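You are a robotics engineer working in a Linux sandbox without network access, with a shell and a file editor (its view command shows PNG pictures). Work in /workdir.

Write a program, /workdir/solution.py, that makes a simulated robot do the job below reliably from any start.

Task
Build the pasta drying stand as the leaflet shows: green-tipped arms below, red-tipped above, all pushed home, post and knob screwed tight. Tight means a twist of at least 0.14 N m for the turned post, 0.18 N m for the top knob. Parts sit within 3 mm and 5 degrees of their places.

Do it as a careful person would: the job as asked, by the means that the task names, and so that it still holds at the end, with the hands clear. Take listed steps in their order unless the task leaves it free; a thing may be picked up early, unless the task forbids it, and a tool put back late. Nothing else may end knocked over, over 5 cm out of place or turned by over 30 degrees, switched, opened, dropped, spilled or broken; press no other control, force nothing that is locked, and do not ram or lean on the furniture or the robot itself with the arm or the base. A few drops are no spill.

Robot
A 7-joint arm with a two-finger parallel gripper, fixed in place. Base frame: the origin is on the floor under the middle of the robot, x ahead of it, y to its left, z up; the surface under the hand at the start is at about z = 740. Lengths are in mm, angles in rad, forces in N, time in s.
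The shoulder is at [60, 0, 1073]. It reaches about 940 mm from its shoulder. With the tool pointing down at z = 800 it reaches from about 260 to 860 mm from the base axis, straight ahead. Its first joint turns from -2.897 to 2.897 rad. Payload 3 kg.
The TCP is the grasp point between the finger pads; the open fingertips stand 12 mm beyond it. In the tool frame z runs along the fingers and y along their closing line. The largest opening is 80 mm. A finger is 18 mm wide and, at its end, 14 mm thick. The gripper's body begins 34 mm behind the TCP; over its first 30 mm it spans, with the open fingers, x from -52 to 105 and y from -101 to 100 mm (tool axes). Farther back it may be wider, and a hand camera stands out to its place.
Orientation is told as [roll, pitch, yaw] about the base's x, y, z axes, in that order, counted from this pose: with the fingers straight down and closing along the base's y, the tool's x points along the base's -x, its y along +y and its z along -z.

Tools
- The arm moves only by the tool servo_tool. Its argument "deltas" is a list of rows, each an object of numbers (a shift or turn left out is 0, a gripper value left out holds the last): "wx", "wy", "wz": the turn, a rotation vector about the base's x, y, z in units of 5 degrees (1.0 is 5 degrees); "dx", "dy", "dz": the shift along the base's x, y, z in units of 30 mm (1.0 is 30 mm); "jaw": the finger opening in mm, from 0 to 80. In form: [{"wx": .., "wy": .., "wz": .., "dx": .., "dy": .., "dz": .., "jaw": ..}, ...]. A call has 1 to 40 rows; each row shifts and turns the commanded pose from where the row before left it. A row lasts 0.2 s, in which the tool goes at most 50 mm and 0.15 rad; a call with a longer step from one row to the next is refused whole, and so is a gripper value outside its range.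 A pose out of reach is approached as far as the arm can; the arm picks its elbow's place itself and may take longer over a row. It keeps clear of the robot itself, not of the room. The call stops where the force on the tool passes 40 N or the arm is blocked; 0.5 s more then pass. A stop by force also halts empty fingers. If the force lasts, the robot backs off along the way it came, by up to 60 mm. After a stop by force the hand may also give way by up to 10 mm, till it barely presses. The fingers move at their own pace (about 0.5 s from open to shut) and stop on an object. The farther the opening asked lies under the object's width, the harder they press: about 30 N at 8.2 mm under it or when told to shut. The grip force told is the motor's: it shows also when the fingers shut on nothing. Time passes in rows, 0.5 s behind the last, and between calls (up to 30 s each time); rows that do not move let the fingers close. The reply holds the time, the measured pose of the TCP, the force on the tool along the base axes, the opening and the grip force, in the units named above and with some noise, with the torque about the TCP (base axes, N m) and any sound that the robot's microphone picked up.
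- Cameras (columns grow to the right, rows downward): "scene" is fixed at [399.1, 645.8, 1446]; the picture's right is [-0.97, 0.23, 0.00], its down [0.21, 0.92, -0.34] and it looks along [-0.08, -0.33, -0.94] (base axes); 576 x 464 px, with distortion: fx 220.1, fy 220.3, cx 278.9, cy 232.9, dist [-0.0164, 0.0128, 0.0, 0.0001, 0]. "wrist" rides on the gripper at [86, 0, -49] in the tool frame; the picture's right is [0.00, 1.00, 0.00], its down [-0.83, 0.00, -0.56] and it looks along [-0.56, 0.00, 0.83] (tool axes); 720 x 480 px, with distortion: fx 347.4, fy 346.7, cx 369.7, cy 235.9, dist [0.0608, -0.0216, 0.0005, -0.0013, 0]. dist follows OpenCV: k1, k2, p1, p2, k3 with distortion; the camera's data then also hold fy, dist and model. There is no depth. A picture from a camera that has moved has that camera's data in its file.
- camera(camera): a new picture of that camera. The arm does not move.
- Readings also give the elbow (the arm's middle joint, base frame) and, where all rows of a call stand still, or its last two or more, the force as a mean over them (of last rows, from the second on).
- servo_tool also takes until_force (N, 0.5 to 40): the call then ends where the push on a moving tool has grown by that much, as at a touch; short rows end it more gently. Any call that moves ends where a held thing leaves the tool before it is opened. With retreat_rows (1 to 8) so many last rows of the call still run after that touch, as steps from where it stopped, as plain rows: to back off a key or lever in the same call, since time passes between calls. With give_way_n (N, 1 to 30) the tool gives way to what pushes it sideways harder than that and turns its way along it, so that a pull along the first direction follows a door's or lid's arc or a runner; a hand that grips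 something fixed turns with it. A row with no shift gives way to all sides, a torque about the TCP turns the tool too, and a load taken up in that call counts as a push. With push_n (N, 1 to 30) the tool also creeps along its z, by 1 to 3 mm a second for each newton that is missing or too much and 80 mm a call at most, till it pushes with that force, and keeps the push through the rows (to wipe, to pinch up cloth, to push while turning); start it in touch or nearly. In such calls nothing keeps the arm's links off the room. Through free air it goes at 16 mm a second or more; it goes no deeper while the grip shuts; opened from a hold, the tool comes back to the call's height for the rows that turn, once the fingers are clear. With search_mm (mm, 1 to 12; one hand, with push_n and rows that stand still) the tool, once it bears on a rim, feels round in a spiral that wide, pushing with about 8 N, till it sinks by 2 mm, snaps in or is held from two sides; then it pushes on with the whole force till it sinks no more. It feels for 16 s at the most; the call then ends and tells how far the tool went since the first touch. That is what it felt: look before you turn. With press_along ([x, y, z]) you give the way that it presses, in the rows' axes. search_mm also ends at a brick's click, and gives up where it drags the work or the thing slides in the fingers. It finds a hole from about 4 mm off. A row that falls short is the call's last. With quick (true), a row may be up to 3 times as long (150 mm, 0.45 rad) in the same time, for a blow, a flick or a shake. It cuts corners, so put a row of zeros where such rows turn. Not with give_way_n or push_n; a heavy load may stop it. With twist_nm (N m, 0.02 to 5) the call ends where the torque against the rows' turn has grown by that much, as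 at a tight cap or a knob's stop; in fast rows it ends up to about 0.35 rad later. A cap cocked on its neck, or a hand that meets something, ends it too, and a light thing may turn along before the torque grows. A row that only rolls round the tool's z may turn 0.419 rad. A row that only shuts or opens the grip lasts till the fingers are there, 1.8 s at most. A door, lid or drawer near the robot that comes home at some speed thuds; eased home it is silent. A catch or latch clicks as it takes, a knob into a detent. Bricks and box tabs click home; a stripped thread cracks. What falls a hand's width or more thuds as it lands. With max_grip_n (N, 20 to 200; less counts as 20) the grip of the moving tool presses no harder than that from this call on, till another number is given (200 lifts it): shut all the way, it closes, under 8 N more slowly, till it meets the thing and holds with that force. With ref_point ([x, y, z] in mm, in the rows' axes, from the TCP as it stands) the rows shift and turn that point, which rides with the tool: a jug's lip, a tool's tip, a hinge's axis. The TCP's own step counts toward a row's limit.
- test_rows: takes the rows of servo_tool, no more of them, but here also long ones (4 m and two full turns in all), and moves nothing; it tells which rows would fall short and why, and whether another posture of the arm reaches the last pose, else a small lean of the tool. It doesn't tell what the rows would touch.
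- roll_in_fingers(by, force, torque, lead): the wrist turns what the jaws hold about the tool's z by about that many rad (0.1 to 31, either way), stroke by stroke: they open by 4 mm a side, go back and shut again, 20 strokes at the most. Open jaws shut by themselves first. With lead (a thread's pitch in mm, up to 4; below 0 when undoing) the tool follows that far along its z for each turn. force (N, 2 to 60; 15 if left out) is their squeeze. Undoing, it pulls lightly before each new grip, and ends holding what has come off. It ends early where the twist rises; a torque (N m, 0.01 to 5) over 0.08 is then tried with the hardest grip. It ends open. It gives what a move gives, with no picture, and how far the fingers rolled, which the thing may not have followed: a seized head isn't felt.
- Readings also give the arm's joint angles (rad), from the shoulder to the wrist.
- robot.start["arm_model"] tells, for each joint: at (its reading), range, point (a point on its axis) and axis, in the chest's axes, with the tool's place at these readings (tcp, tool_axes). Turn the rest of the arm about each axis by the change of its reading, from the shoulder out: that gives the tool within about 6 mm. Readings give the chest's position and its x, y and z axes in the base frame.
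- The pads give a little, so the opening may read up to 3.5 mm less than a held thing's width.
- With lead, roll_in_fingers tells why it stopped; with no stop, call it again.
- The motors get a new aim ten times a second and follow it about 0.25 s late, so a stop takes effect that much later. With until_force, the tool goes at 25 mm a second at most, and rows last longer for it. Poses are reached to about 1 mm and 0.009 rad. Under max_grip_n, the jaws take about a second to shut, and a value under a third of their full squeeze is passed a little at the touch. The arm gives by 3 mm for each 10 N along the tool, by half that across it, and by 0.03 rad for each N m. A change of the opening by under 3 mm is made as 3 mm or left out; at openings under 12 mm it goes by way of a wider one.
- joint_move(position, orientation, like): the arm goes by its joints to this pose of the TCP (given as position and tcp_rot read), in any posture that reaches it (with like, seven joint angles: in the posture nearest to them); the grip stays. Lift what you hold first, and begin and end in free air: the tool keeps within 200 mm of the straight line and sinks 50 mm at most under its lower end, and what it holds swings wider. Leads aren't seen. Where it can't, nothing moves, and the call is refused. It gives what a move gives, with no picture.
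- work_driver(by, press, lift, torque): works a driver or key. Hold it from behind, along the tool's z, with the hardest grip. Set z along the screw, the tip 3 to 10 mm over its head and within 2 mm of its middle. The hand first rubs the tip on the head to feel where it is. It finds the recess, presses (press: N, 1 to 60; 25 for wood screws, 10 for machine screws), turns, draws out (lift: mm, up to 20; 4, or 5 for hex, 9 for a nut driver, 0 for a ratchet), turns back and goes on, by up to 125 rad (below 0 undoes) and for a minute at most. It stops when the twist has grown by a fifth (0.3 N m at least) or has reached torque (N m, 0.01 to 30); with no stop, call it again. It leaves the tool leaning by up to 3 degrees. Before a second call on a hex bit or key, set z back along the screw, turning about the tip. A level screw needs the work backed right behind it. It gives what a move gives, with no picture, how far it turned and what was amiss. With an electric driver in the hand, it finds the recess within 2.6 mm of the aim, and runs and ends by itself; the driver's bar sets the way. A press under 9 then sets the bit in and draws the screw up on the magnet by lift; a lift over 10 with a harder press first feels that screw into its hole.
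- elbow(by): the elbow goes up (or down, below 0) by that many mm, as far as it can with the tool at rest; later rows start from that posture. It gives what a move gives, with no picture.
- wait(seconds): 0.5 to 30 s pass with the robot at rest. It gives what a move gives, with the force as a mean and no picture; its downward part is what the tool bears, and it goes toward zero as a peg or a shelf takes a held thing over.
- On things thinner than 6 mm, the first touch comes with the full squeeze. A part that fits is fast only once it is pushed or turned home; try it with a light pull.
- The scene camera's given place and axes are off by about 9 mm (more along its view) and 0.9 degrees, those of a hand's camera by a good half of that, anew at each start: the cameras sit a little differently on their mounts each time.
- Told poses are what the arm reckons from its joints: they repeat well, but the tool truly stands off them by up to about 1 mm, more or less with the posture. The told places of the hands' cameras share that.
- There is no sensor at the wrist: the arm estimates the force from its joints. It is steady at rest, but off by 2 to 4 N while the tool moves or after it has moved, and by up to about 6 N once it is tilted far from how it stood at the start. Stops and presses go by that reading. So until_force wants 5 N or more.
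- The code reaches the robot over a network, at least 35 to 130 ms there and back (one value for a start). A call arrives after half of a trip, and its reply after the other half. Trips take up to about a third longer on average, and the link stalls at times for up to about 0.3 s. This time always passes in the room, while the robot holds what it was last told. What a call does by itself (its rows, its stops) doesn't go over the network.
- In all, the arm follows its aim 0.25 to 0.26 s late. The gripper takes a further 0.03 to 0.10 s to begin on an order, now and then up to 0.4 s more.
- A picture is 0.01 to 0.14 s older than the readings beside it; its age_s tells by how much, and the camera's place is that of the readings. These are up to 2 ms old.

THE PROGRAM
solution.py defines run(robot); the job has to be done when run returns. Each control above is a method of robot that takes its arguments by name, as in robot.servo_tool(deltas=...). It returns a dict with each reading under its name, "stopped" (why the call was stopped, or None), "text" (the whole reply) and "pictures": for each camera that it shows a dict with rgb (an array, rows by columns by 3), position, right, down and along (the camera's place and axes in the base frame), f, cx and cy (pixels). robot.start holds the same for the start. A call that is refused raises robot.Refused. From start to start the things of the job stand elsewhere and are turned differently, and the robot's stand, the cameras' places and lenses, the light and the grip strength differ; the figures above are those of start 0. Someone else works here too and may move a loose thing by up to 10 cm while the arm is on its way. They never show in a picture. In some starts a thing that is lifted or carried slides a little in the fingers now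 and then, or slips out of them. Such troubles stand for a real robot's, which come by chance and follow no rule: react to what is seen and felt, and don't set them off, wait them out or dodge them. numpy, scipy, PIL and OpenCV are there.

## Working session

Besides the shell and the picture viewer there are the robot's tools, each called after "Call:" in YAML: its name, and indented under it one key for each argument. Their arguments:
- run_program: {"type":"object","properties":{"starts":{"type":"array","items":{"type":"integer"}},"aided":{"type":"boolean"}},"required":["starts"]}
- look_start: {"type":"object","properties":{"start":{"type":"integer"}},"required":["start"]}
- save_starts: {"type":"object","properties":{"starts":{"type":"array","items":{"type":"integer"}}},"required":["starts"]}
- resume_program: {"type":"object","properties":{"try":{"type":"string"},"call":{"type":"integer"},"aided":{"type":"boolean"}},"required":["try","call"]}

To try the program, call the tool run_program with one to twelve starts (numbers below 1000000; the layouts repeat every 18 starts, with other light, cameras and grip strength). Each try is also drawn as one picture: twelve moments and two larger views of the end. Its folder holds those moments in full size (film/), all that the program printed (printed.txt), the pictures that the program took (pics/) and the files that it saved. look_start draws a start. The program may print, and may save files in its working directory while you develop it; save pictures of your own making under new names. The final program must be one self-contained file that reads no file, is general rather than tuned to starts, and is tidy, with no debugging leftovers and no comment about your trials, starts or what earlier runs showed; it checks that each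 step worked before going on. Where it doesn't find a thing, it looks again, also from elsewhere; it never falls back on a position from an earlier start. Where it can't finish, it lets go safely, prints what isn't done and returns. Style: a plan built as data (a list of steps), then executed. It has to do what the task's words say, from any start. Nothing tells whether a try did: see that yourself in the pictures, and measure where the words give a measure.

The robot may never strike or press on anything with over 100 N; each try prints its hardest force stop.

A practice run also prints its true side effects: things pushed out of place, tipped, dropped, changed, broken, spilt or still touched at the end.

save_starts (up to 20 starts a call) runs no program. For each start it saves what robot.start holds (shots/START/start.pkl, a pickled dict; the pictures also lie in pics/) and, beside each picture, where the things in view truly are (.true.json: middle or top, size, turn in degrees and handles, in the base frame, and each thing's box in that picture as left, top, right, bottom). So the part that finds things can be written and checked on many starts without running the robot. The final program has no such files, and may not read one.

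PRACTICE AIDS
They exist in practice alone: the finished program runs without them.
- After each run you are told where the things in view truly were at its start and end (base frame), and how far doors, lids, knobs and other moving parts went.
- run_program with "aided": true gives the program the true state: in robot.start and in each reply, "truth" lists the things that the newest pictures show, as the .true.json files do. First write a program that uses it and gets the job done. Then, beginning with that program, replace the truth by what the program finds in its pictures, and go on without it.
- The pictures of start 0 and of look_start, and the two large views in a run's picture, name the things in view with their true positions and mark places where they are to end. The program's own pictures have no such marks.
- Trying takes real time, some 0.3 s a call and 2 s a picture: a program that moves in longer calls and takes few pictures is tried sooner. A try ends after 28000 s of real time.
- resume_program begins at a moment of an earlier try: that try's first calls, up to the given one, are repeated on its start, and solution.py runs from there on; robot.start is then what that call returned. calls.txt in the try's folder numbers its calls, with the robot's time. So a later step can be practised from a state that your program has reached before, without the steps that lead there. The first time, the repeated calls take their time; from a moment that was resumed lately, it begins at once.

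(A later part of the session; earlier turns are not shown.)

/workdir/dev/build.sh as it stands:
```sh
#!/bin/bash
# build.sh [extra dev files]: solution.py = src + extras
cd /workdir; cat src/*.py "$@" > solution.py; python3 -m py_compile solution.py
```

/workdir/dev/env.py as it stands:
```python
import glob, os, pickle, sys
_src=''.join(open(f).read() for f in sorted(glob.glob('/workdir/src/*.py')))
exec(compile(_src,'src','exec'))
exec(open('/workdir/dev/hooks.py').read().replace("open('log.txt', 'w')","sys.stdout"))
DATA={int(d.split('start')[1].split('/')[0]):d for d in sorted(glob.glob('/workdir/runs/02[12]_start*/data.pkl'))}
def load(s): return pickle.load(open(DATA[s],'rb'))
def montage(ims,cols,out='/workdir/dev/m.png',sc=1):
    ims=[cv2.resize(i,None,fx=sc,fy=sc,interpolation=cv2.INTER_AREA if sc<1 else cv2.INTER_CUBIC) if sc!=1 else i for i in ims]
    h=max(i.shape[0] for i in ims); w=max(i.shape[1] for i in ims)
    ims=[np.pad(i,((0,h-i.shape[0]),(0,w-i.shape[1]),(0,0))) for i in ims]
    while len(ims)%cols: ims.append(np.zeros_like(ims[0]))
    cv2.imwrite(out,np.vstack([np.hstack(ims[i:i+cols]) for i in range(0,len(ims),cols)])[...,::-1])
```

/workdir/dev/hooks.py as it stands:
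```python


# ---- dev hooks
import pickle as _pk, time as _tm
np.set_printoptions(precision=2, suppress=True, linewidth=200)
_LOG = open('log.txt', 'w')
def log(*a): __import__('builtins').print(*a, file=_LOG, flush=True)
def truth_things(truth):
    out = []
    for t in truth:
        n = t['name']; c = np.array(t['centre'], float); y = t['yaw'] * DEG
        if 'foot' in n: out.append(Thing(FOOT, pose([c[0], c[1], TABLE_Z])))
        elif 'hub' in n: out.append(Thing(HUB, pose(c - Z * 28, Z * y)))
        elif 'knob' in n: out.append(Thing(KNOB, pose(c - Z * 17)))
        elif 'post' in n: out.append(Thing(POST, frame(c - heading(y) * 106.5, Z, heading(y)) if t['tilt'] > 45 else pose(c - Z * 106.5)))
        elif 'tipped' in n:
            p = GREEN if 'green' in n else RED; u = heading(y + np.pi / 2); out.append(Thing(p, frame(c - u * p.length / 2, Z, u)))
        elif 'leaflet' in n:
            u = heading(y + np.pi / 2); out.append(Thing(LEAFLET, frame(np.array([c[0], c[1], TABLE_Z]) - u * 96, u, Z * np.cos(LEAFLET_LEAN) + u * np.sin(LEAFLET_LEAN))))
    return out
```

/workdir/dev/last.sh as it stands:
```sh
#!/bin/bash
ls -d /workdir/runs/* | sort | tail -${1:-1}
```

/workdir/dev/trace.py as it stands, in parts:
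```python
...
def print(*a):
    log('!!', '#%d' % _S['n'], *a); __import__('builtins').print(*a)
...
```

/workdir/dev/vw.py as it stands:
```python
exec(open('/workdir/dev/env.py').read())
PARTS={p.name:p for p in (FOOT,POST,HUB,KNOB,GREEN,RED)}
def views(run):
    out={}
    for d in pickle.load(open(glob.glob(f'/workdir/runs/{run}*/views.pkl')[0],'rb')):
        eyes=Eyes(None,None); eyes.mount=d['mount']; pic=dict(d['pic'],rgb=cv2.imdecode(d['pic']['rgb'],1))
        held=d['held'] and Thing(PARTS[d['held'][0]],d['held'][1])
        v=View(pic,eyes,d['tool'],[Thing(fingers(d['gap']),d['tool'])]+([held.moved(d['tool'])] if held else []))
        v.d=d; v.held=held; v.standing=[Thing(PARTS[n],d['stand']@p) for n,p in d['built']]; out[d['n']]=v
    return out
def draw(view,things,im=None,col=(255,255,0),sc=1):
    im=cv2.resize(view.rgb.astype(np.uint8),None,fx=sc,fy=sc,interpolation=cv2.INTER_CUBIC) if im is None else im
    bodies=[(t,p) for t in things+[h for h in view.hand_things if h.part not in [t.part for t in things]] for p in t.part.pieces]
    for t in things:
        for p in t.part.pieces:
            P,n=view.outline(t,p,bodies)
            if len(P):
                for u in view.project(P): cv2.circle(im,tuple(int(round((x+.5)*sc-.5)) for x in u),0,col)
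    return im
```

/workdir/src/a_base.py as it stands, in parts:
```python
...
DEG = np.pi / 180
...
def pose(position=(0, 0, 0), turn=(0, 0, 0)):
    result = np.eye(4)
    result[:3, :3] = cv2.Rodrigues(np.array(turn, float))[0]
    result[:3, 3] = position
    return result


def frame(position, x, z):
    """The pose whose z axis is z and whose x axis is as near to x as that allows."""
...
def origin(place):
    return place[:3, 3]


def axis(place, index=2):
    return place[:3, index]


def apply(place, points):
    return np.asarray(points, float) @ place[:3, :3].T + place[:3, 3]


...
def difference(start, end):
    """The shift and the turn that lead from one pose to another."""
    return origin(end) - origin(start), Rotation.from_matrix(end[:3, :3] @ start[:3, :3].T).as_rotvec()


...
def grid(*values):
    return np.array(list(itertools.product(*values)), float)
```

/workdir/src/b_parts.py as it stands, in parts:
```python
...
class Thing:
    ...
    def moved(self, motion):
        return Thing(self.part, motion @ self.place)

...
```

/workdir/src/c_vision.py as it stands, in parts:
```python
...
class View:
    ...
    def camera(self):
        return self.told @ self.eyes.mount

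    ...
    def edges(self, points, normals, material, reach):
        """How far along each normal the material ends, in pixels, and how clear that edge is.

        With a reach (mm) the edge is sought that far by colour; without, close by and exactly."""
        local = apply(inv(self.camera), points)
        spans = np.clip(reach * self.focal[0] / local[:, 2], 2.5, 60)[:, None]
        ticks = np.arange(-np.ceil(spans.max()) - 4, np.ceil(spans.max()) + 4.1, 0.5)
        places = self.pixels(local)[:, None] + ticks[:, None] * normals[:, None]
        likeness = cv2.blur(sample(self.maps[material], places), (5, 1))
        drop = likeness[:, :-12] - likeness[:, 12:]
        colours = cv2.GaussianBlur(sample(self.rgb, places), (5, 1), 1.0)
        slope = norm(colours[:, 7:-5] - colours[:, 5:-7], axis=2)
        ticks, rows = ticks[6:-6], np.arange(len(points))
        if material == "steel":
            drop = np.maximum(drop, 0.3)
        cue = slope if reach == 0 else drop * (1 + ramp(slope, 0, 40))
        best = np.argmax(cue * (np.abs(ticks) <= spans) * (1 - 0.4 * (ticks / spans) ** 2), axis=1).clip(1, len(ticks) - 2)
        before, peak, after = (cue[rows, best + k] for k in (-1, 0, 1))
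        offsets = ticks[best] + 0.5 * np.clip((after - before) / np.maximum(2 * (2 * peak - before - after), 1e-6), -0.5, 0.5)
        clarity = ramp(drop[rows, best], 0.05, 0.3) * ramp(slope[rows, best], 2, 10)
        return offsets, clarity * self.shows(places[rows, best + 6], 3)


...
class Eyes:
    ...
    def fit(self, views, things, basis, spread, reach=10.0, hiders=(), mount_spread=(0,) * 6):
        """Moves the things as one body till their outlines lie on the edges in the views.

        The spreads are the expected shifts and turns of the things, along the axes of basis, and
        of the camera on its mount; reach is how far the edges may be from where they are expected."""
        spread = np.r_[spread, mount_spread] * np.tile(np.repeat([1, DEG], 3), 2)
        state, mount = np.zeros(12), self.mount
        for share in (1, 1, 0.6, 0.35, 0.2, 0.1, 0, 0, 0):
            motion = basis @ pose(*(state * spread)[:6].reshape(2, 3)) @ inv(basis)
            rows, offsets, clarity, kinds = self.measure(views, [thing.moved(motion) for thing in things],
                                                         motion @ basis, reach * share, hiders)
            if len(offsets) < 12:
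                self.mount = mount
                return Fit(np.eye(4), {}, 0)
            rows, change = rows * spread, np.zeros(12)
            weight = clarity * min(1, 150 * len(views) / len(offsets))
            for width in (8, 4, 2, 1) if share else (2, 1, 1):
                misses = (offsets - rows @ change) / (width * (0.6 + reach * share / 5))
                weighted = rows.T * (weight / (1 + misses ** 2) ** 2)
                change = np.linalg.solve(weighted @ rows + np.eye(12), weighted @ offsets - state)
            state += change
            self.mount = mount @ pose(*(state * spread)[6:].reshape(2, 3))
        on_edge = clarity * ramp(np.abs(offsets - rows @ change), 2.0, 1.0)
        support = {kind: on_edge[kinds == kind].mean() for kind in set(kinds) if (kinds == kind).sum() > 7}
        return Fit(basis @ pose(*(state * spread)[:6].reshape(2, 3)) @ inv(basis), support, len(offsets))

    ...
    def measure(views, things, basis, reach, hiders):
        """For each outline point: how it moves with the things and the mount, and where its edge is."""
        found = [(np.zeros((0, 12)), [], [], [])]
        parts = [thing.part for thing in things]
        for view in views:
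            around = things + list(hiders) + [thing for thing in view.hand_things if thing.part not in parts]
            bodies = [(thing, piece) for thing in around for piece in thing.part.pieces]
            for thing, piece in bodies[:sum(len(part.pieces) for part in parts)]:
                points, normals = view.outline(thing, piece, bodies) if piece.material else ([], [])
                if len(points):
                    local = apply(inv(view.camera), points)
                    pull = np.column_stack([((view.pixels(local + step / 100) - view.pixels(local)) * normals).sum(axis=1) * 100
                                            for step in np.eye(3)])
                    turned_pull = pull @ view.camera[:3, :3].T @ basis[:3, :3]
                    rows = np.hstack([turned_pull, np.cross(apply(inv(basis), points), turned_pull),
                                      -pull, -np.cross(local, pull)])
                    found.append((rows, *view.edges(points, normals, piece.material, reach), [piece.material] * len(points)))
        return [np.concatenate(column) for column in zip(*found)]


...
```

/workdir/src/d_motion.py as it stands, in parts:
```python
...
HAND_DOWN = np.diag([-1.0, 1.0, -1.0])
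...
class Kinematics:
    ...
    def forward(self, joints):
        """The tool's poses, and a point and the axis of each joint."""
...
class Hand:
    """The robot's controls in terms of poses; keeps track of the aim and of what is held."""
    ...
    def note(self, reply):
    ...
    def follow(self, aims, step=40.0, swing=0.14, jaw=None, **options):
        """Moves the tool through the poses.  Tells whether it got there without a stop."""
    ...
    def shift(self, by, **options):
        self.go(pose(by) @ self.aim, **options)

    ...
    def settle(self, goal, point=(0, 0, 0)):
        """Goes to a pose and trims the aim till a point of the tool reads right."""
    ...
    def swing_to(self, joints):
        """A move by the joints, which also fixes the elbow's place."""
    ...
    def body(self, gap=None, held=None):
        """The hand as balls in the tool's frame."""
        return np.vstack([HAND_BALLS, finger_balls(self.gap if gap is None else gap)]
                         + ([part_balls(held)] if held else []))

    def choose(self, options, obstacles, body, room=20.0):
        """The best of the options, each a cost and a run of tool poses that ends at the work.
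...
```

View /workdir/dev/m.png

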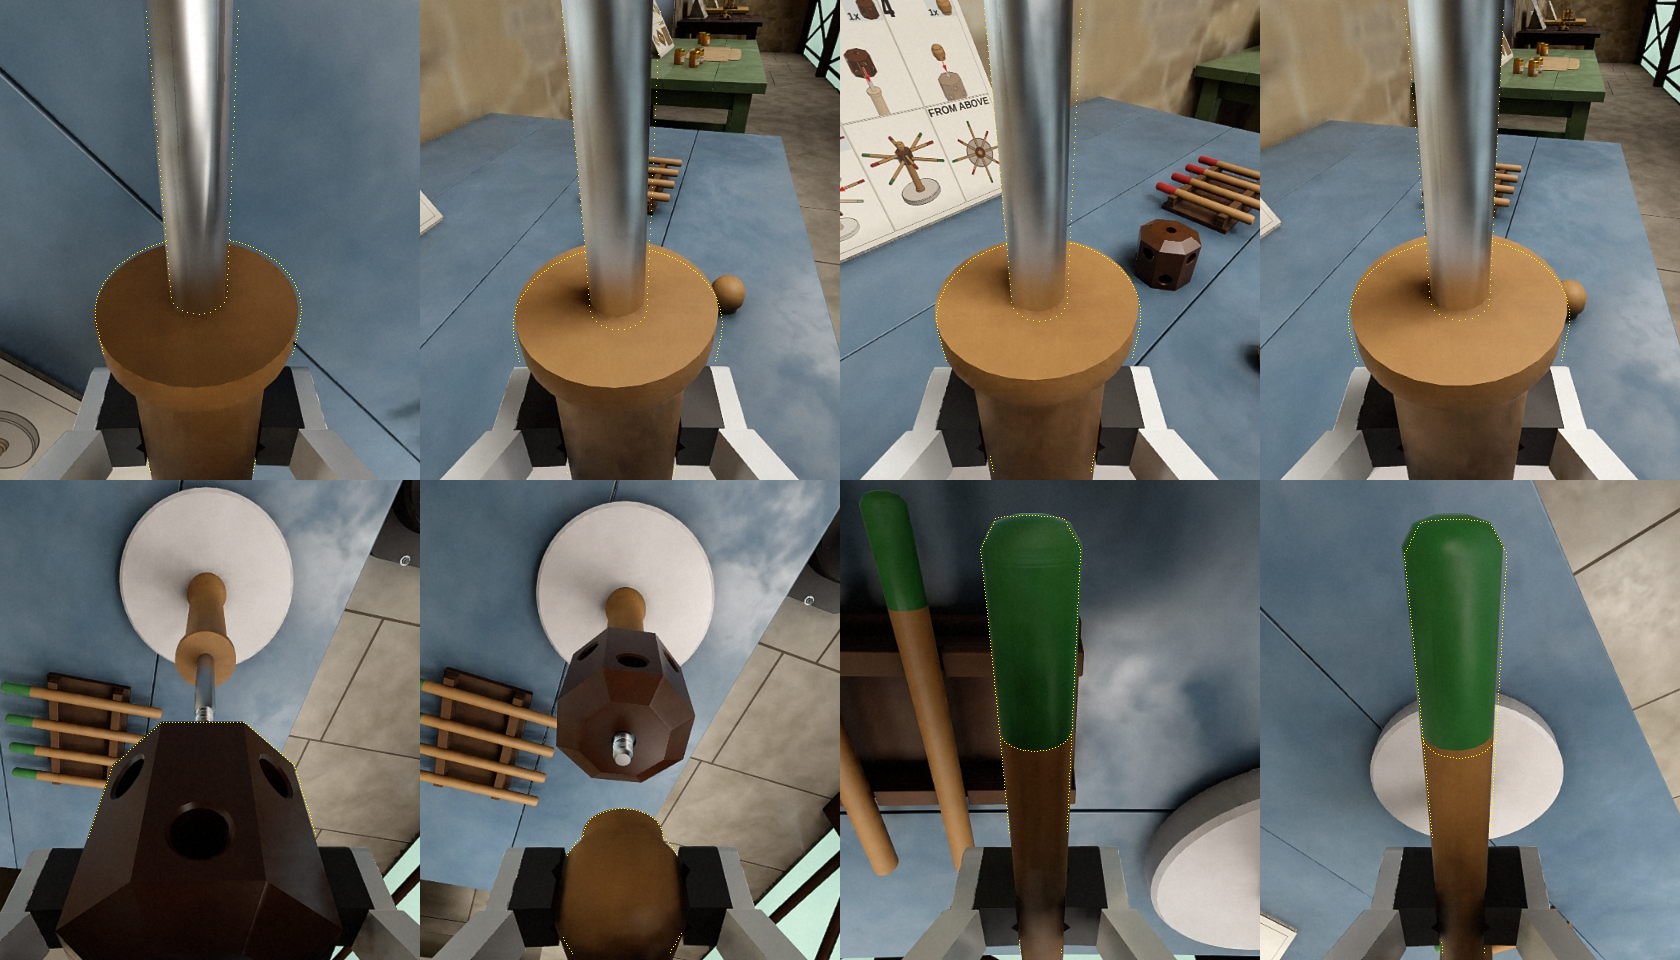

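```bash
cd /workdir && tail -3 runs/024_start3/log.txt | cut -c1-100; cat > dev/x.py <<'EOF'


def run(robot):
    start = _pk.load(open('/workdir/shots/3/start.pkl', 'rb'))
    robot.start = dict(robot.wait(seconds=0.5), arm_model=start['arm_model'])
    h = Hand(robot); end = np.array([-100.5, 0, 0])
    R = frame((0, 0, 0), Z, axis(h.place) * (1, 1, 0)); R = frame((0, 0, 0), np.cross(axis(R, 1), Z) * -1, Z); R = frame((0,0,0), Z, axis(h.place) * (1, 1, 0))
    log('tool z', axis(R), 'y', axis(R, 1))
    c = np.array([235.9, 552.6, 777.0])
    def tool(p): return pose(p - R[:3, :3] @ end) @ R
    def truth():
        r = robot.camera(camera='wrist'); log('   ', [(t['name'][-4:], t['centre'], t['tilt']) for t in r['truth'] if t['name'][-4:] in ('post', 'foot')])
    h.settle(tool(c + Z * 3), end); truth(); log(h.force)
    off = origin(h.aim) - origin(tool(c + Z * 3)); log('trim', off)
    pts = sorted(grid(np.arange(-2, 2.1, 1), np.arange(-2, 2.1, 1), [0]), key=norm)
    for i, d in enumerate(pts):
        p = c + off + axis(R) * d[0] + axis(R, 1) * d[1]
        h.follow([pose(Z * (origin(tool(p + Z * 4))[2] - origin(h.aim)[2])) @ h.aim, tool(p + Z * 4), tool(p + Z * 1), tool(p - Z * 3.5)], step=3)
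        e = apply(h.place, end) - c
        log(d[:2], 'at', np.array([e @ axis(R), e @ axis(R, 1), e[2]]).round(1), 'F', h.force)
        if i % 6 == 5: truth()
    truth()
EOF
dev/build.sh dev/hooks.py dev/x.py
```

```text
     #728 servo_tool {'until_force': 8} p [210.2, 730.1, 761.8] F [-1.1, 0.4, 2.4] T [0.03, -0.13, -
!! #731 Not done: push green-tipped arm 1 home; push green-tipped arm 2 home; push green-tipped arm 
end 1138.0 cpu 42
```

Call:
resume_program:
  try: "024_start3"
  call: 37
  aided: true

```text
start 3: the program ran to its end; ended at 111 s after 35 calls; force stops 0; side effects: pasta post is still touched; picture: runs/025_start3/film.png
truly, at the start (base frame, mm): marble foot middle [236.0, 553.0, 758.0], turned -33.0 degrees; arm hub middle [479.0, 428.0, 768.0], turned 169.0 degrees; long green-tipped arm middle [121.0, 819.0, 764.0], turned -45.0 degrees; long green-tipped arm middle [151.0, 789.0, 764.0], turned -45.0 degrees; long green-tipped arm middle [181.0, 759.0, 764.0], turned -45.0 degrees; long green-tipped arm middle [211.0, 730.0, 764.0], turned -45.0 degrees; short red-tipped arm middle [588.0, 352.0, 764.0], turned -45.0 degrees; short red-tipped arm middle [618.0, 323.0, 764.0], turned -45.0 degrees; short red-tipped arm middle [648.0, 293.0, 764.0], turned -45.0 degrees; short red-tipped arm middle [677.0, 263.0, 764.0], turned -45.0 degrees; turned post middle [416.0, 662.0, 758.0], turned -85.0 degrees; top knob middle [364.0, 365.0, 757.0], turned 55.0 degrees
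truly, at the end (base frame, mm): marble foot middle [236.0, 553.0, 758.0], turned -33.0 degrees; arm hub middle [479.0, 428.0, 768.0], turned 169.0 degrees; long green-tipped arm middle [121.0, 819.0, 764.0], turned -45.0 degrees; long green-tipped arm middle [151.0, 789.0, 764.0], turned -45.0 degrees; long green-tipped arm middle [181.0, 759.0, 764.0], turned -45.0 degrees; long green-tipped arm middle [211.0, 730.0, 764.0], turned -45.0 degrees; short red-tipped arm middle [588.0, 352.0, 764.0], turned -45.0 degrees; short red-tipped arm middle [618.0, 323.0, 764.0], turned -45.0 degrees; short red-tipped arm middle [648.0, 293.0, 764.0], turned -45.0 degrees; short red-tipped arm middle [677.0, 263.0, 764.0], turned -45.0 degrees; turned post middle [237.0, 550.0, 882.0], turned 150.0 degrees; top knob middle [364.0, 365.0, 757.0], turned 55.0 degrees; leaflet middle [606.0, 804.0, 873.0], turned -46.0 degrees
```

```bash
cd /workdir; cut -c1-200 $(dev/last.sh)/log.txt | head -60
```

```text
tool z [ 0.87 -0.5  -0.  ] y [-0.5  -0.87  0.  ]
    [('foot', [236.0, 553.0, 758.0], 0), ('post', [236.0, 552.0, 885.0], 0)]
[4.9 1.6 0.8]
trim [-0.49 -0.44 -0.21]
[0. 0.] at [-0.1 -0.2 -3.6] F [5.1 2.8 1.1]
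[-1.  0.] at [-0.9  0.2 -3.6] F [4.7 3.2 0.4]
[ 0. -1.] at [-0.  -0.3 -3.4] F [5.6 3.3 0.4]
[0. 1.] at [0.3 2.2 0.6] F [ 4.   1.4 10.2]
[1. 0.] at [ 0.8  0.4 -3.3] F [4.5 3.7 0.5]
[-1. -1.] at [-0.4 -0.3 -2.7] F [6.6 2.1 1. ]
    [('foot', [236.0, 553.0, 758.0], 0), ('post', [235.0, 553.0, 879.0], 0)]
[-1.  1.] at [-0.4  0.6 -1.6] F [7.  3.  5.1]
[ 1. -1.] at [ 1.1  0.2 -2.8] F [5.2 2.7 0.4]
[1. 1.] at [ 0.7  0.8 -2.9] F [5.8 3.9 0.1]
[-2.  0.] at [-1.1  0.7 -3. ] F [ 7.7  0.8 -0.3]
[ 0. -2.] at [ 0.1 -0.6 -3.2] F [4.4 2.2 0.3]
[0. 2.] at [0.  2.4 0.4] F [ 4.2  1.6 10.5]
    [('foot', [236.0, 553.0, 758.0], 0), ('post', [235.0, 551.0, 882.0], 0)]
[2. 0.] at [ 1.3  0.2 -1.2] F [4.4 2.8 4.7]
[-2. -1.] at [-2.   0.2  0.4] F [4.8 2.  6.5]
[-2.  1.] at [-2.2  2.1  0.3] F [4.  2.1 6.7]
[-1. -2.] at [-0.4 -0.7 -1. ] F [5.4 1.2 3.3]
[-1.  2.] at [-1.2  2.7  0.4] F [6.3 0.7 7.7]
[ 1. -2.] at [ 1.3 -1.4 -1.1] F [5.1 2.5 2.5]
    [('foot', [236.0, 553.0, 758.0], 0), ('post', [238.0, 554.0, 881.0], 1)]
[1. 2.] at [1.  2.4 0.2] F [3.5 1.2 6.3]
[ 2. -1.] at [ 1.8 -0.3 -1.4] F [5.4 1.8 1.8]
[2. 1.] at [ 2.1  1.4 -0.5] F [6.1 2.1 4.5]
[-2. -2.] at [-2.  -1.2  0.3] F [4.5 1.  6.1]
[-2.  2.] at [-2.   2.4  0.4] F [5.  2.  8.2]
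[ 2. -2.] at [ 1.9 -1.2 -1.3] F [5.6 2.5 2.1]
    [('foot', [236.0, 553.0, 758.0], 0), ('post', [238.0, 553.0, 881.0], 1)]
[2. 2.] at [2.2 2.3 0.5] F [5.  2.1 5.1]
    [('foot', [236.0, 553.0, 758.0], 0), ('post', [237.0, 550.0, 882.0], 1)]
```

```bash
cd /workdir && python3 - <<'EOF'
p='src/c_vision.py'; s=open(p).read()
s=s.replace('''        spans = np.clip(reach * self.focal[0] / local[:, 2], 2.5, 60)[:, None]''','''        spans = np.clip(max(reach, 0.7) * self.focal[0] / local[:, 2], 2.5, 60)[:, None]''')
s=s.replace('''                    found.append((rows, *view.edges(points, normals, piece.material, reach), [piece.material] * len(points)))''',
'''                    offsets, clarity = view.edges(points, normals, piece.material, reach)
                    scale = np.minimum(local[:, 2] / 130, 1)        # close by, a pixel is finer than the model
                    found.append((rows * scale[:, None], offsets * scale, clarity, [piece.material] * len(points)))''')
s=s.replace("support = {kind: on_edge[kinds == kind].mean() for kind in set(kinds) if","support = {kind: on_edge[kinds == kind].mean() for kind in set(kinds.tolist()) if")
open(p,'w').write(s)
EOF
cat > dev/t_hold.py <<'EOF'
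exec(open('/workdir/dev/vw.py').read())
V=views('024'); ims=[]
for group in ((32,37,139,145,151,255,261),(284,289),(408,412,509,515,525),(550,554),(638,643,646,652,654)):
    h0=V[group[0]].held
    for n in group:
        v=V[n]; held=h0.moved(v.tool)
        for _ in range(2):
            f=v.eyes.fit([v],[held],v.tool,(6,.7,2,0,3,.5),8); g=f.motion@held.place
            if _==0: out=g; f0=f
        rel=inv(v.tool)@f0.motion@v.tool; sh,tu=difference(np.eye(4),rel)
        print(n,h0.part.name[:5],{k:round(float(x),2) for k,x in f0.support.items()},'shift',sh,'turn',tu/DEG,'end',origin(rel@h0.place))
        if n in (32,37,151,289,412,554,638,643): ims.append(draw(v,[held.moved(f0.motion)])[:,160:580])
montage(ims,4)
EOF
python3 dev/t_hold.py
```

```text
32 post {'wood': 0.96, 'steel': 0.83} shift [-1.07 -0.09  0.02] turn [-0.   -0.66 -0.3 ] end [-101.45    0.44   -1.64]
37 post {'wood': 0.86, 'steel': 0.96} shift [-0.16 -0.03  1.45] turn [ 0.   -0.5  -0.32] end [-100.55    0.54    0.08]
139 post {'wood': 1.0, 'steel': 0.88} shift [ 0.32 -0.06 -0.06] turn [-0.   -1.36 -0.22] end [-100.04    0.33   -2.94]
145 post {'wood': 0.91, 'steel': 0.93} shift [-0.21 -0.39  0.06] turn [-0.   -1.52 -0.29] end [-100.56    0.12   -3.11]
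151 post {'wood': 0.94, 'steel': 0.98} shift [ 0.77 -0.15  0.61] turn [-0.   -1.52 -0.28] end [-99.58   0.34  -2.56]
255 post {'wood': 0.98, 'steel': 0.9} shift [ 0.98 -0.49 -0.62] turn [ 0.   -3.16 -0.36] end [-99.24   0.14  -6.65]
261 post {'wood': 0.93, 'steel': 0.95} shift [ 0.34 -0.3  -0.74] turn [ 0.   -3.28 -0.32] end [-99.86   0.27  -6.99]
284 post {'wood': 0.95, 'steel': 0.81} shift [ 1.61 -0.6  -3.37] turn [ 0.   -0.07  0.31] end [-98.13  -1.14  -1.93]
289 post {'wood': 0.87, 'steel': 0.98} shift [ 2.9  -0.33 -2.28] turn [-0.    0.22  0.34] end [-96.83  -0.91  -0.33]
408 hub {'dark': 0.99} shift [-0.35 -0.19  0.78] turn [-0.    0.15 -0.01] end [ 0.12 -0.19 38.58]
412 hub {'dark': 0.92} shift [-0.27 -0.36  0.95] turn [-0.    0.12 -0.04] end [ 0.18 -0.36 38.75]
509 hub {'dark': 0.9} shift [ 0.25 -0.24  0.27] turn [-0.    0.23 -0.06] end [ 0.77 -0.24 38.07]
515 hub {'dark': 0.99} shift [-0.29 -0.44  0.18] turn [ 0.    0.18 -0.06] end [ 0.2  -0.44 37.98]
525 hub {'dark': 0.91} shift [-0.41  0.02  0.47] turn [-0.    0.09 -0.01] end [ 0.02  0.02 38.27]
550 knob {'wood': 0.73} shift [-0.08 -0.51  0.79] turn [ 0.   0.7 -0. ] end [-0.09 -0.51 20.8 ]
554 knob {'wood': 0.82} shift [ 0.87 -0.09 -0.05] turn [ 0.   -0.04 -0.01] end [ 0.6  -0.09 19.95]
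638 green {'green': 0.96, 'wood': 0.85} shift [ 0.34  0.32 -0.37] turn [ 0.   -0.1  -0.14] end [-85.63   0.52  -0.46]
643 green {'green': 0.98, 'wood': 0.88} shift [ 0.87 -0.34  0.27] turn [-0.   -0.6  -0.04] end [-85.09  -0.28  -0.56]
646 green {'green': 0.97, 'wood': 0.93} shift [ 0.77 -0.33  0.12] turn [ 0.   -0.34 -0.03] end [-85.2   -0.28  -0.33]
652 green {'green': 0.97, 'wood': 0.91} shift [ 0.32 -0.4  -0.1 ] turn [ 0.   -0.49  0.02] end [-85.65  -0.42  -0.78]
654 green {'green': 0.97, 'wood': 0.84} shift [ 0.35 -0.19 -0.28] turn [ 0.   -0.33 -0.02] end [-85.62  -0.16  -0.72]
```

View /workdir/dev/m.png

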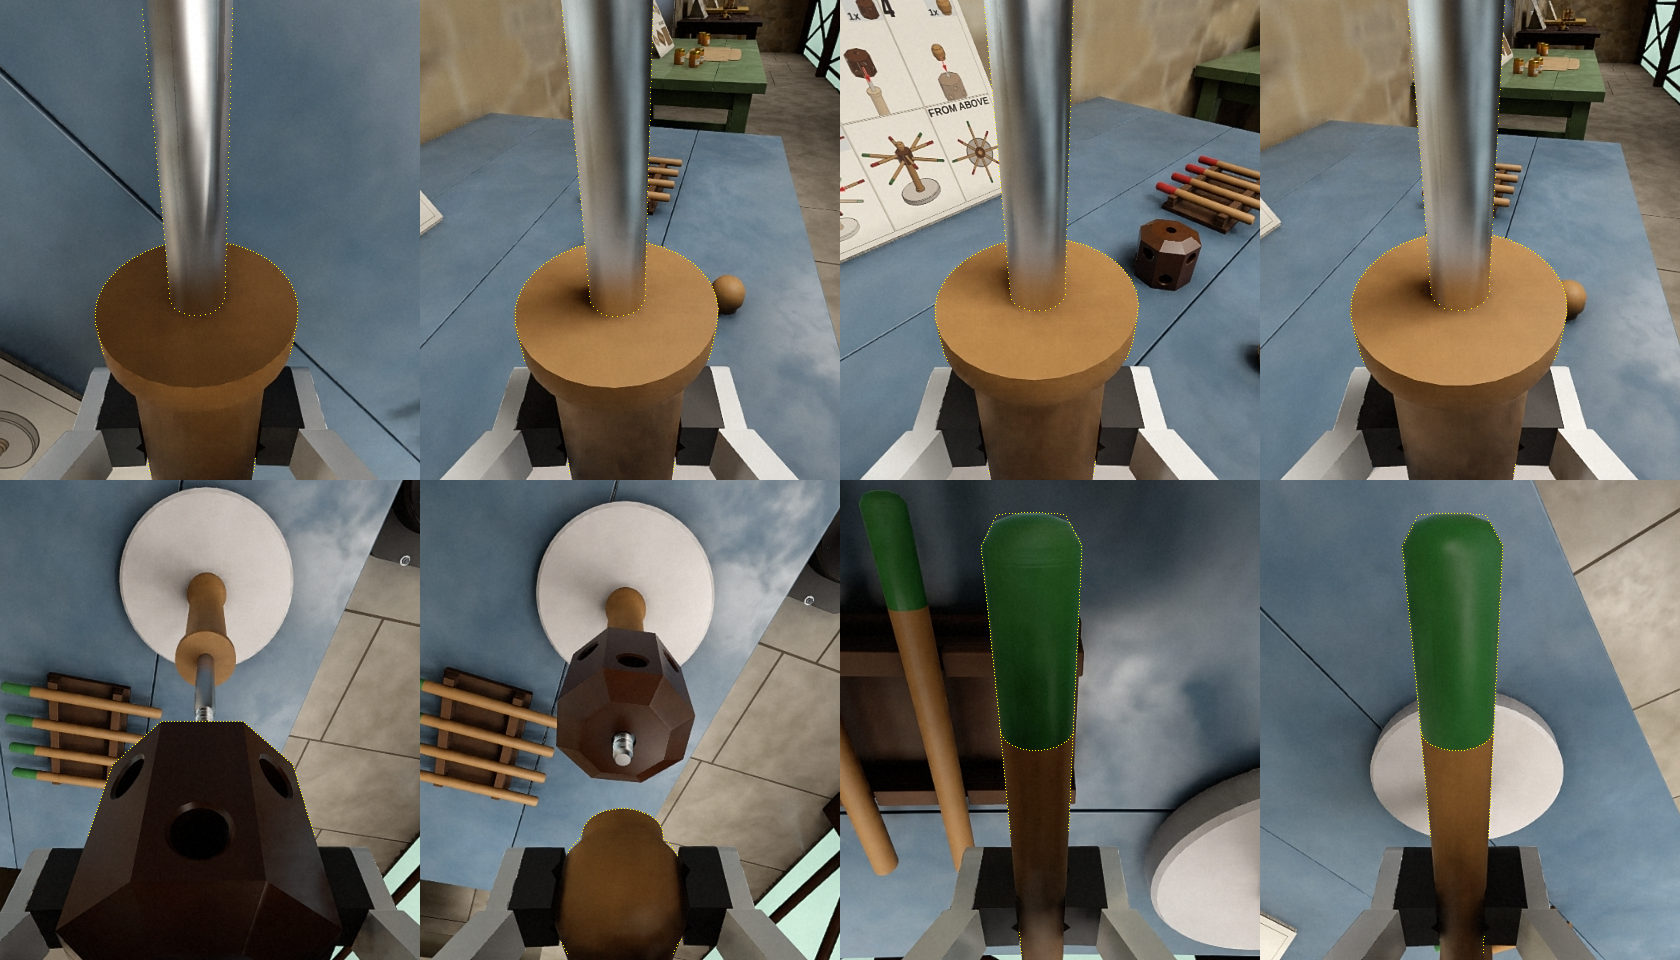

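```bash
cd /workdir && python3 - <<'EOF'
exec(open('/workdir/dev/vw.py').read())
V=views('024')
st=pickle.load(open('shots/3/start.pkl','rb')); p=st['pictures']['wrist']; print({k:v for k,v in p.items() if k!='rgb'})
T=pose(st['position']); T[:3,:3]=Rotation.from_euler('xyz',st['tcp_rot']).as_matrix()@HAND_DOWN
C0=inv(T)@frame(p['position'],p['right'],p['along']); print(C0)
calls=[l.split()[-1] for l in open('runs/024_start3/calls.txt')]
for n in list(V)[:45]:
    v=V[n]; sh,tu=difference(C0,inv(v.tool)@v.told); print(n,calls[n-2][:5],sh.round(1),(tu/DEG).round(2),v.d['pic']['age_s'],end=' | ' if n%3 else '\n')
EOF
```

```text
{'position': array([ 129.3,  422.9, 1086.9]), 'right': array([-0.,  1., -0.]), 'down': array([0.83, 0.  , 0.56]), 'along': array([ 0.56, -0.  , -0.83]), 'f': 347.4, 'cx': 369.7, 'cy': 235.9, 'fy': 346.7, 'dist': array([ 0.06, -0.02,  0.  , -0.  ,  0.  ]), 'model': 'radial', 'age_s': 0.037}
[[  0.    -0.83  -0.56  86.  ]
 [  1.     0.     0.    -0.3 ]
 [  0.    -0.56   0.83 -49.8 ]
 [  0.     0.     0.     1.  ]]
3 joint [0.1 0.3 0.1] [0.09 0.04 0.05] 0.033
5 joint [-0.1  0.3  0.3] [-0.02  0.11  0.01] 0.05 | 7 joint [0.3 0.1 0.2] [0.04 0.09 0.05] 0.053 | 9 joint [0.3 0.1 0.2] [ 0.09 -0.04  0.02] 0.041
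11 joint [-0.3  0.1  0.1] [-0.    0.07  0.01] 0.051 | 13 joint [-0.   0.3 -0.6] [0.08 0.03 0.07] 0.047 | 15 joint [-0.1  0.4 -0.2] [ 0.05  0.13 -0.01] 0.054
17 joint [0.6 0.5 0.4] [0.1  0.04 0.07] 0.026 | 19 joint [0.1 0.5 0.2] [-0.07  0.    0.06] 0.027 | 21 joint [0.2 0.4 0.1] [-0.03  0.    0.03] 0.047
23 joint [0.5 0.3 0.6] [0.07 0.16 0.01] 0.051 | 32 servo [-0.1  0.5 -0.1] [0.08 0.05 0.06] 0.045 | 37 servo [0.8 0.5 1.4] [ 0.05  0.02 -0.01] 0.027 | 139 joint [ 0.5  0.6 -0.1] [0.03 0.13 0.06] 0.053 | 141 joint [0.4 0.  0.4] [-0.03  0.06  0.12] 0.028
143 joint [0.2 0.1 0.2] [0.1  0.07 0.09] 0.037 | 145 joint [0.1 0.1 0.2] [ 0.01 -0.01 -0.03] 0.051 | 147 joint [0.2 0.1 0.1] [0.03 0.04 0.05] 0.024
149 joint [-0.1  0.5  0.4] [-0.03  0.09  0.08] 0.033 | 151 joint [1.  0.3 0.8] [-0.09  0.05  0.01] 0.055 | 255 joint [ 0.4  0.1 -0.3] [-0.04  0.09  0.05] 0.047
257 joint [0.5 0.4 0.1] [-0.01  0.05  0.05] 0.038 | 259 joint [ 0.1  0.3 -0. ] [0.02 0.07 0.06] 0.036 | 261 joint [-0.1  0.3 -0.3] [-0.03  0.02  0.07] 0.045
263 joint [0.2 0.1 0.2] [0.03 0.06 0.05] 0.041 | 265 joint [0.1 0.2 0.2] [-0.04  0.08  0.08] 0.037 | 272 joint [-0.4 -0.  -0.7] [0.14 0.01 0.04] 0.056 | 284 servo [-0.3 -0.2 -0.3] [ 0.06  0.1  -0.03] 0.051 | 289 servo [1.  0.1 0.6] [-0.01  0.11 -0.01] 0.039 | 320 joint [-0.1 -0.   0. ] [0.04 0.02 0.06] 0.045 | 322 joint [ 0.   0.4 -0. ] [0.05 0.14 0.06] 0.041 | 324 joint [ 0.1  0.  -0.4] [0.04 0.14 0.03] 0.05
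326 joint [0.2 0.1 0.1] [0.02 0.03 0.05] 0.029 | 342 joint [ 0.   0.3 -0.4] [ 0.02  0.08 -0.03] 0.038
344 joint [0.3 0.5 0.2] [-0.03  0.07  0.14] 0.044 | 346 joint [-0.   0.3 -0.2] [-0.05  0.07 -0.21] 0.053 | 351 servo [0.8 0.5 0.7] [-0.01  0.03  0.05] 0.037
394 joint [-0.   0.1 -0.8] [0.02 0.03 0.09] 0.043 | 396 joint [-0.1  0.2  0. ] [-0.01  0.06  0.01] 0.05
398 joint [-0.1  0.4  0.5] [-0.1   0.13  0.  ] 0.049 | 400 joint [-0.1  0.4 -0.2] [-0.04  0.08  0.01] 0.033 | 408 servo [0.  0.3 0. ] [-0.04  0.08  0.03] 0.051
412 servo [0.1 0.2 0.2] [0.01 0.08 0.02] 0.031 | 509 joint [ 0.5  0.4 -0.1] [0.05 0.13 0.05] 0.054 | 511 joint [0.2 0.3 0.3] [0.01 0.12 0.07] 0.024 | 
```

```bash
cd /workdir && cat > dev/x.py <<'EOF'


def run(robot):
    start = _pk.load(open('/workdir/shots/3/start.pkl', 'rb'))
    robot.start = dict(robot.wait(seconds=0.5), arm_model=start['arm_model'])
    h = Hand(robot)
    def rel(tag):
        for k in range(3):
            r = robot.camera(camera='wrist'); p = r['pictures']['wrist']
            log(tag, k, origin(h.place), 'cam', p['position'], 'rel', apply(inv(h.place), p['position']), 'fk', origin(h.kinematics.forward(h.joints[None])[0][0]) - origin(h.place))
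            h.note(robot.wait(seconds=0.5 + k))
    rel('horiz'); h.shift(Z * 30); rel('up'); h.shift(-Z * 30); rel('down')
    h.shift(Z * 200)
    i, q = h.choose([(0, [frame((300, 400, 1100), -X, -Z)])], [], h.body()); h.swing_to(q); rel('jm'); h.shift(X * 100); rel('x')
    log(h.reply['text'])
EOF
dev/build.sh dev/hooks.py dev/x.py
```

```text
(no output)
```

Call:
resume_program:
  try: "024_start3"
  call: 37

```text
start 3: the program ran to its end; ended at 97 s after 36 calls; force stops 0; side effects: pasta post is still touched; picture: runs/026_start3/film.png
truly, at the start (base frame, mm): marble foot middle [236.0, 553.0, 758.0], turned -33.0 degrees; arm hub middle [479.0, 428.0, 768.0], turned 169.0 degrees; long green-tipped arm middle [121.0, 819.0, 764.0], turned -45.0 degrees; long green-tipped arm middle [151.0, 789.0, 764.0], turned -45.0 degrees; long green-tipped arm middle [181.0, 759.0, 764.0], turned -45.0 degrees; long green-tipped arm middle [211.0, 730.0, 764.0], turned -45.0 degrees; short red-tipped arm middle [588.0, 352.0, 764.0], turned -45.0 degrees; short red-tipped arm middle [618.0, 323.0, 764.0], turned -45.0 degrees; short red-tipped arm middle [648.0, 293.0, 764.0], turned -45.0 degrees; short red-tipped arm middle [677.0, 263.0, 764.0], turned -45.0 degrees; turned post middle [416.0, 662.0, 758.0], turned -85.0 degrees; top knob middle [364.0, 365.0, 757.0], turned 55.0 degrees
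truly, at the end (base frame, mm): marble foot middle [236.0, 553.0, 758.0], turned -33.0 degrees; arm hub middle [479.0, 428.0, 768.0], turned 169.0 degrees; long green-tipped arm middle [121.0, 819.0, 764.0], turned -45.0 degrees; long green-tipped arm middle [151.0, 789.0, 764.0], turned -45.0 degrees; long green-tipped arm middle [181.0, 759.0, 764.0], turned -45.0 degrees; long green-tipped arm middle [211.0, 730.0, 764.0], turned -45.0 degrees; short red-tipped arm middle [588.0, 352.0, 764.0], turned -45.0 degrees; short red-tipped arm middle [618.0, 323.0, 764.0], turned -45.0 degrees; short red-tipped arm middle [648.0, 293.0, 764.0], turned -45.0 degrees; short red-tipped arm middle [677.0, 263.0, 764.0], turned -45.0 degrees; turned post middle [396.0, 400.0, 1100.0], turned 107.0 degrees; top knob middle [364.0, 365.0, 757.0], turned 55.0 degrees
```

```bash
cd /workdir; cut -c1-200 $(dev/last.sh)/log.txt | head -18
```

```text
horiz 0 [236.6 552.6 912.1] cam [195.1 576.4 999.4] rel [ 86.83   0.16 -48.69] fk [ 0.05 -0.23 -0.23]
horiz 1 [236.6 552.6 912.1] cam [195.1 576.4 999.4] rel [ 86.78   0.15 -48.78] fk [ 0.05 -0.23 -0.23]
horiz 2 [236.6 552.6 912.1] cam [195.1 576.4 999.4] rel [ 86.78   0.15 -48.78] fk [ 0.05 -0.23 -0.23]
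up 0 [236.9 552.2 942.5] cam [ 195.4  576.3 1029.9] rel [ 86.83  -0.02 -49.02] fk [-0.16 -0.34 -0.29]
up 1 [236.8 552.5 942.4] cam [ 195.2  576.4 1029.8] rel [ 86.88   0.12 -48.91] fk [-0.21 -0.53  0.09]
up 2 [236.8 552.5 942.5] cam [ 195.2  576.4 1029.8] rel [ 86.78   0.02 -48.91] fk [-0.21 -0.53 -0.01]
down 0 [236.2 553.  912.6] cam [194.9 576.6 999.8] rel [ 86.64   0.11 -48.57] fk [ 0.6  -0.46 -0.19]
down 1 [236.4 552.6 912.3] cam [195.  576.5 999.7] rel [ 86.93   0.03 -48.65] fk [ 0.42 -0.66 -0.39]
down 2 [236.4 552.6 912.3] cam [195.  576.5 999.7] rel [ 86.88  -0.03 -48.74] fk [ 0.42 -0.66 -0.39]
jm 0 [ 301.1  400.1 1100.2] cam [ 214.9  399.8 1149.8] rel [ 86.1   -0.23 -49.77] fk [-0.21  0.02  0.28]
jm 1 [ 301.   400.2 1100. ] cam [ 214.9  399.8 1149.7] rel [ 86.1   -0.33 -49.7 ] fk [-0.36  0.07  0.48]
jm 2 [ 301.   400.2 1100.1] cam [ 214.9  399.8 1149.7] rel [ 86.1   -0.33 -49.6 ] fk [-0.36  0.07  0.38]
x 0 [ 400.   399.5 1100.1] cam [ 314.1  399.5 1149.8] rel [ 85.9    0.07 -49.7 ] fk [0.03 0.49 0.43]
x 1 [ 400.3  399.7 1099.8] cam [ 314.3  399.7 1149.6] rel [ 86.     0.07 -49.8 ] fk [-0.23  0.34 -0.32]
x 2 [ 400.3  399.7 1099.9] cam [ 314.3  399.7 1149.6] rel [ 86.     0.07 -49.7 ] fk [-0.23  0.34 -0.42]
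t: 97.1
position: [400.3, 399.7, 1099.9]
tcp_rot: [-0.002, 0.0, 0.002]
```

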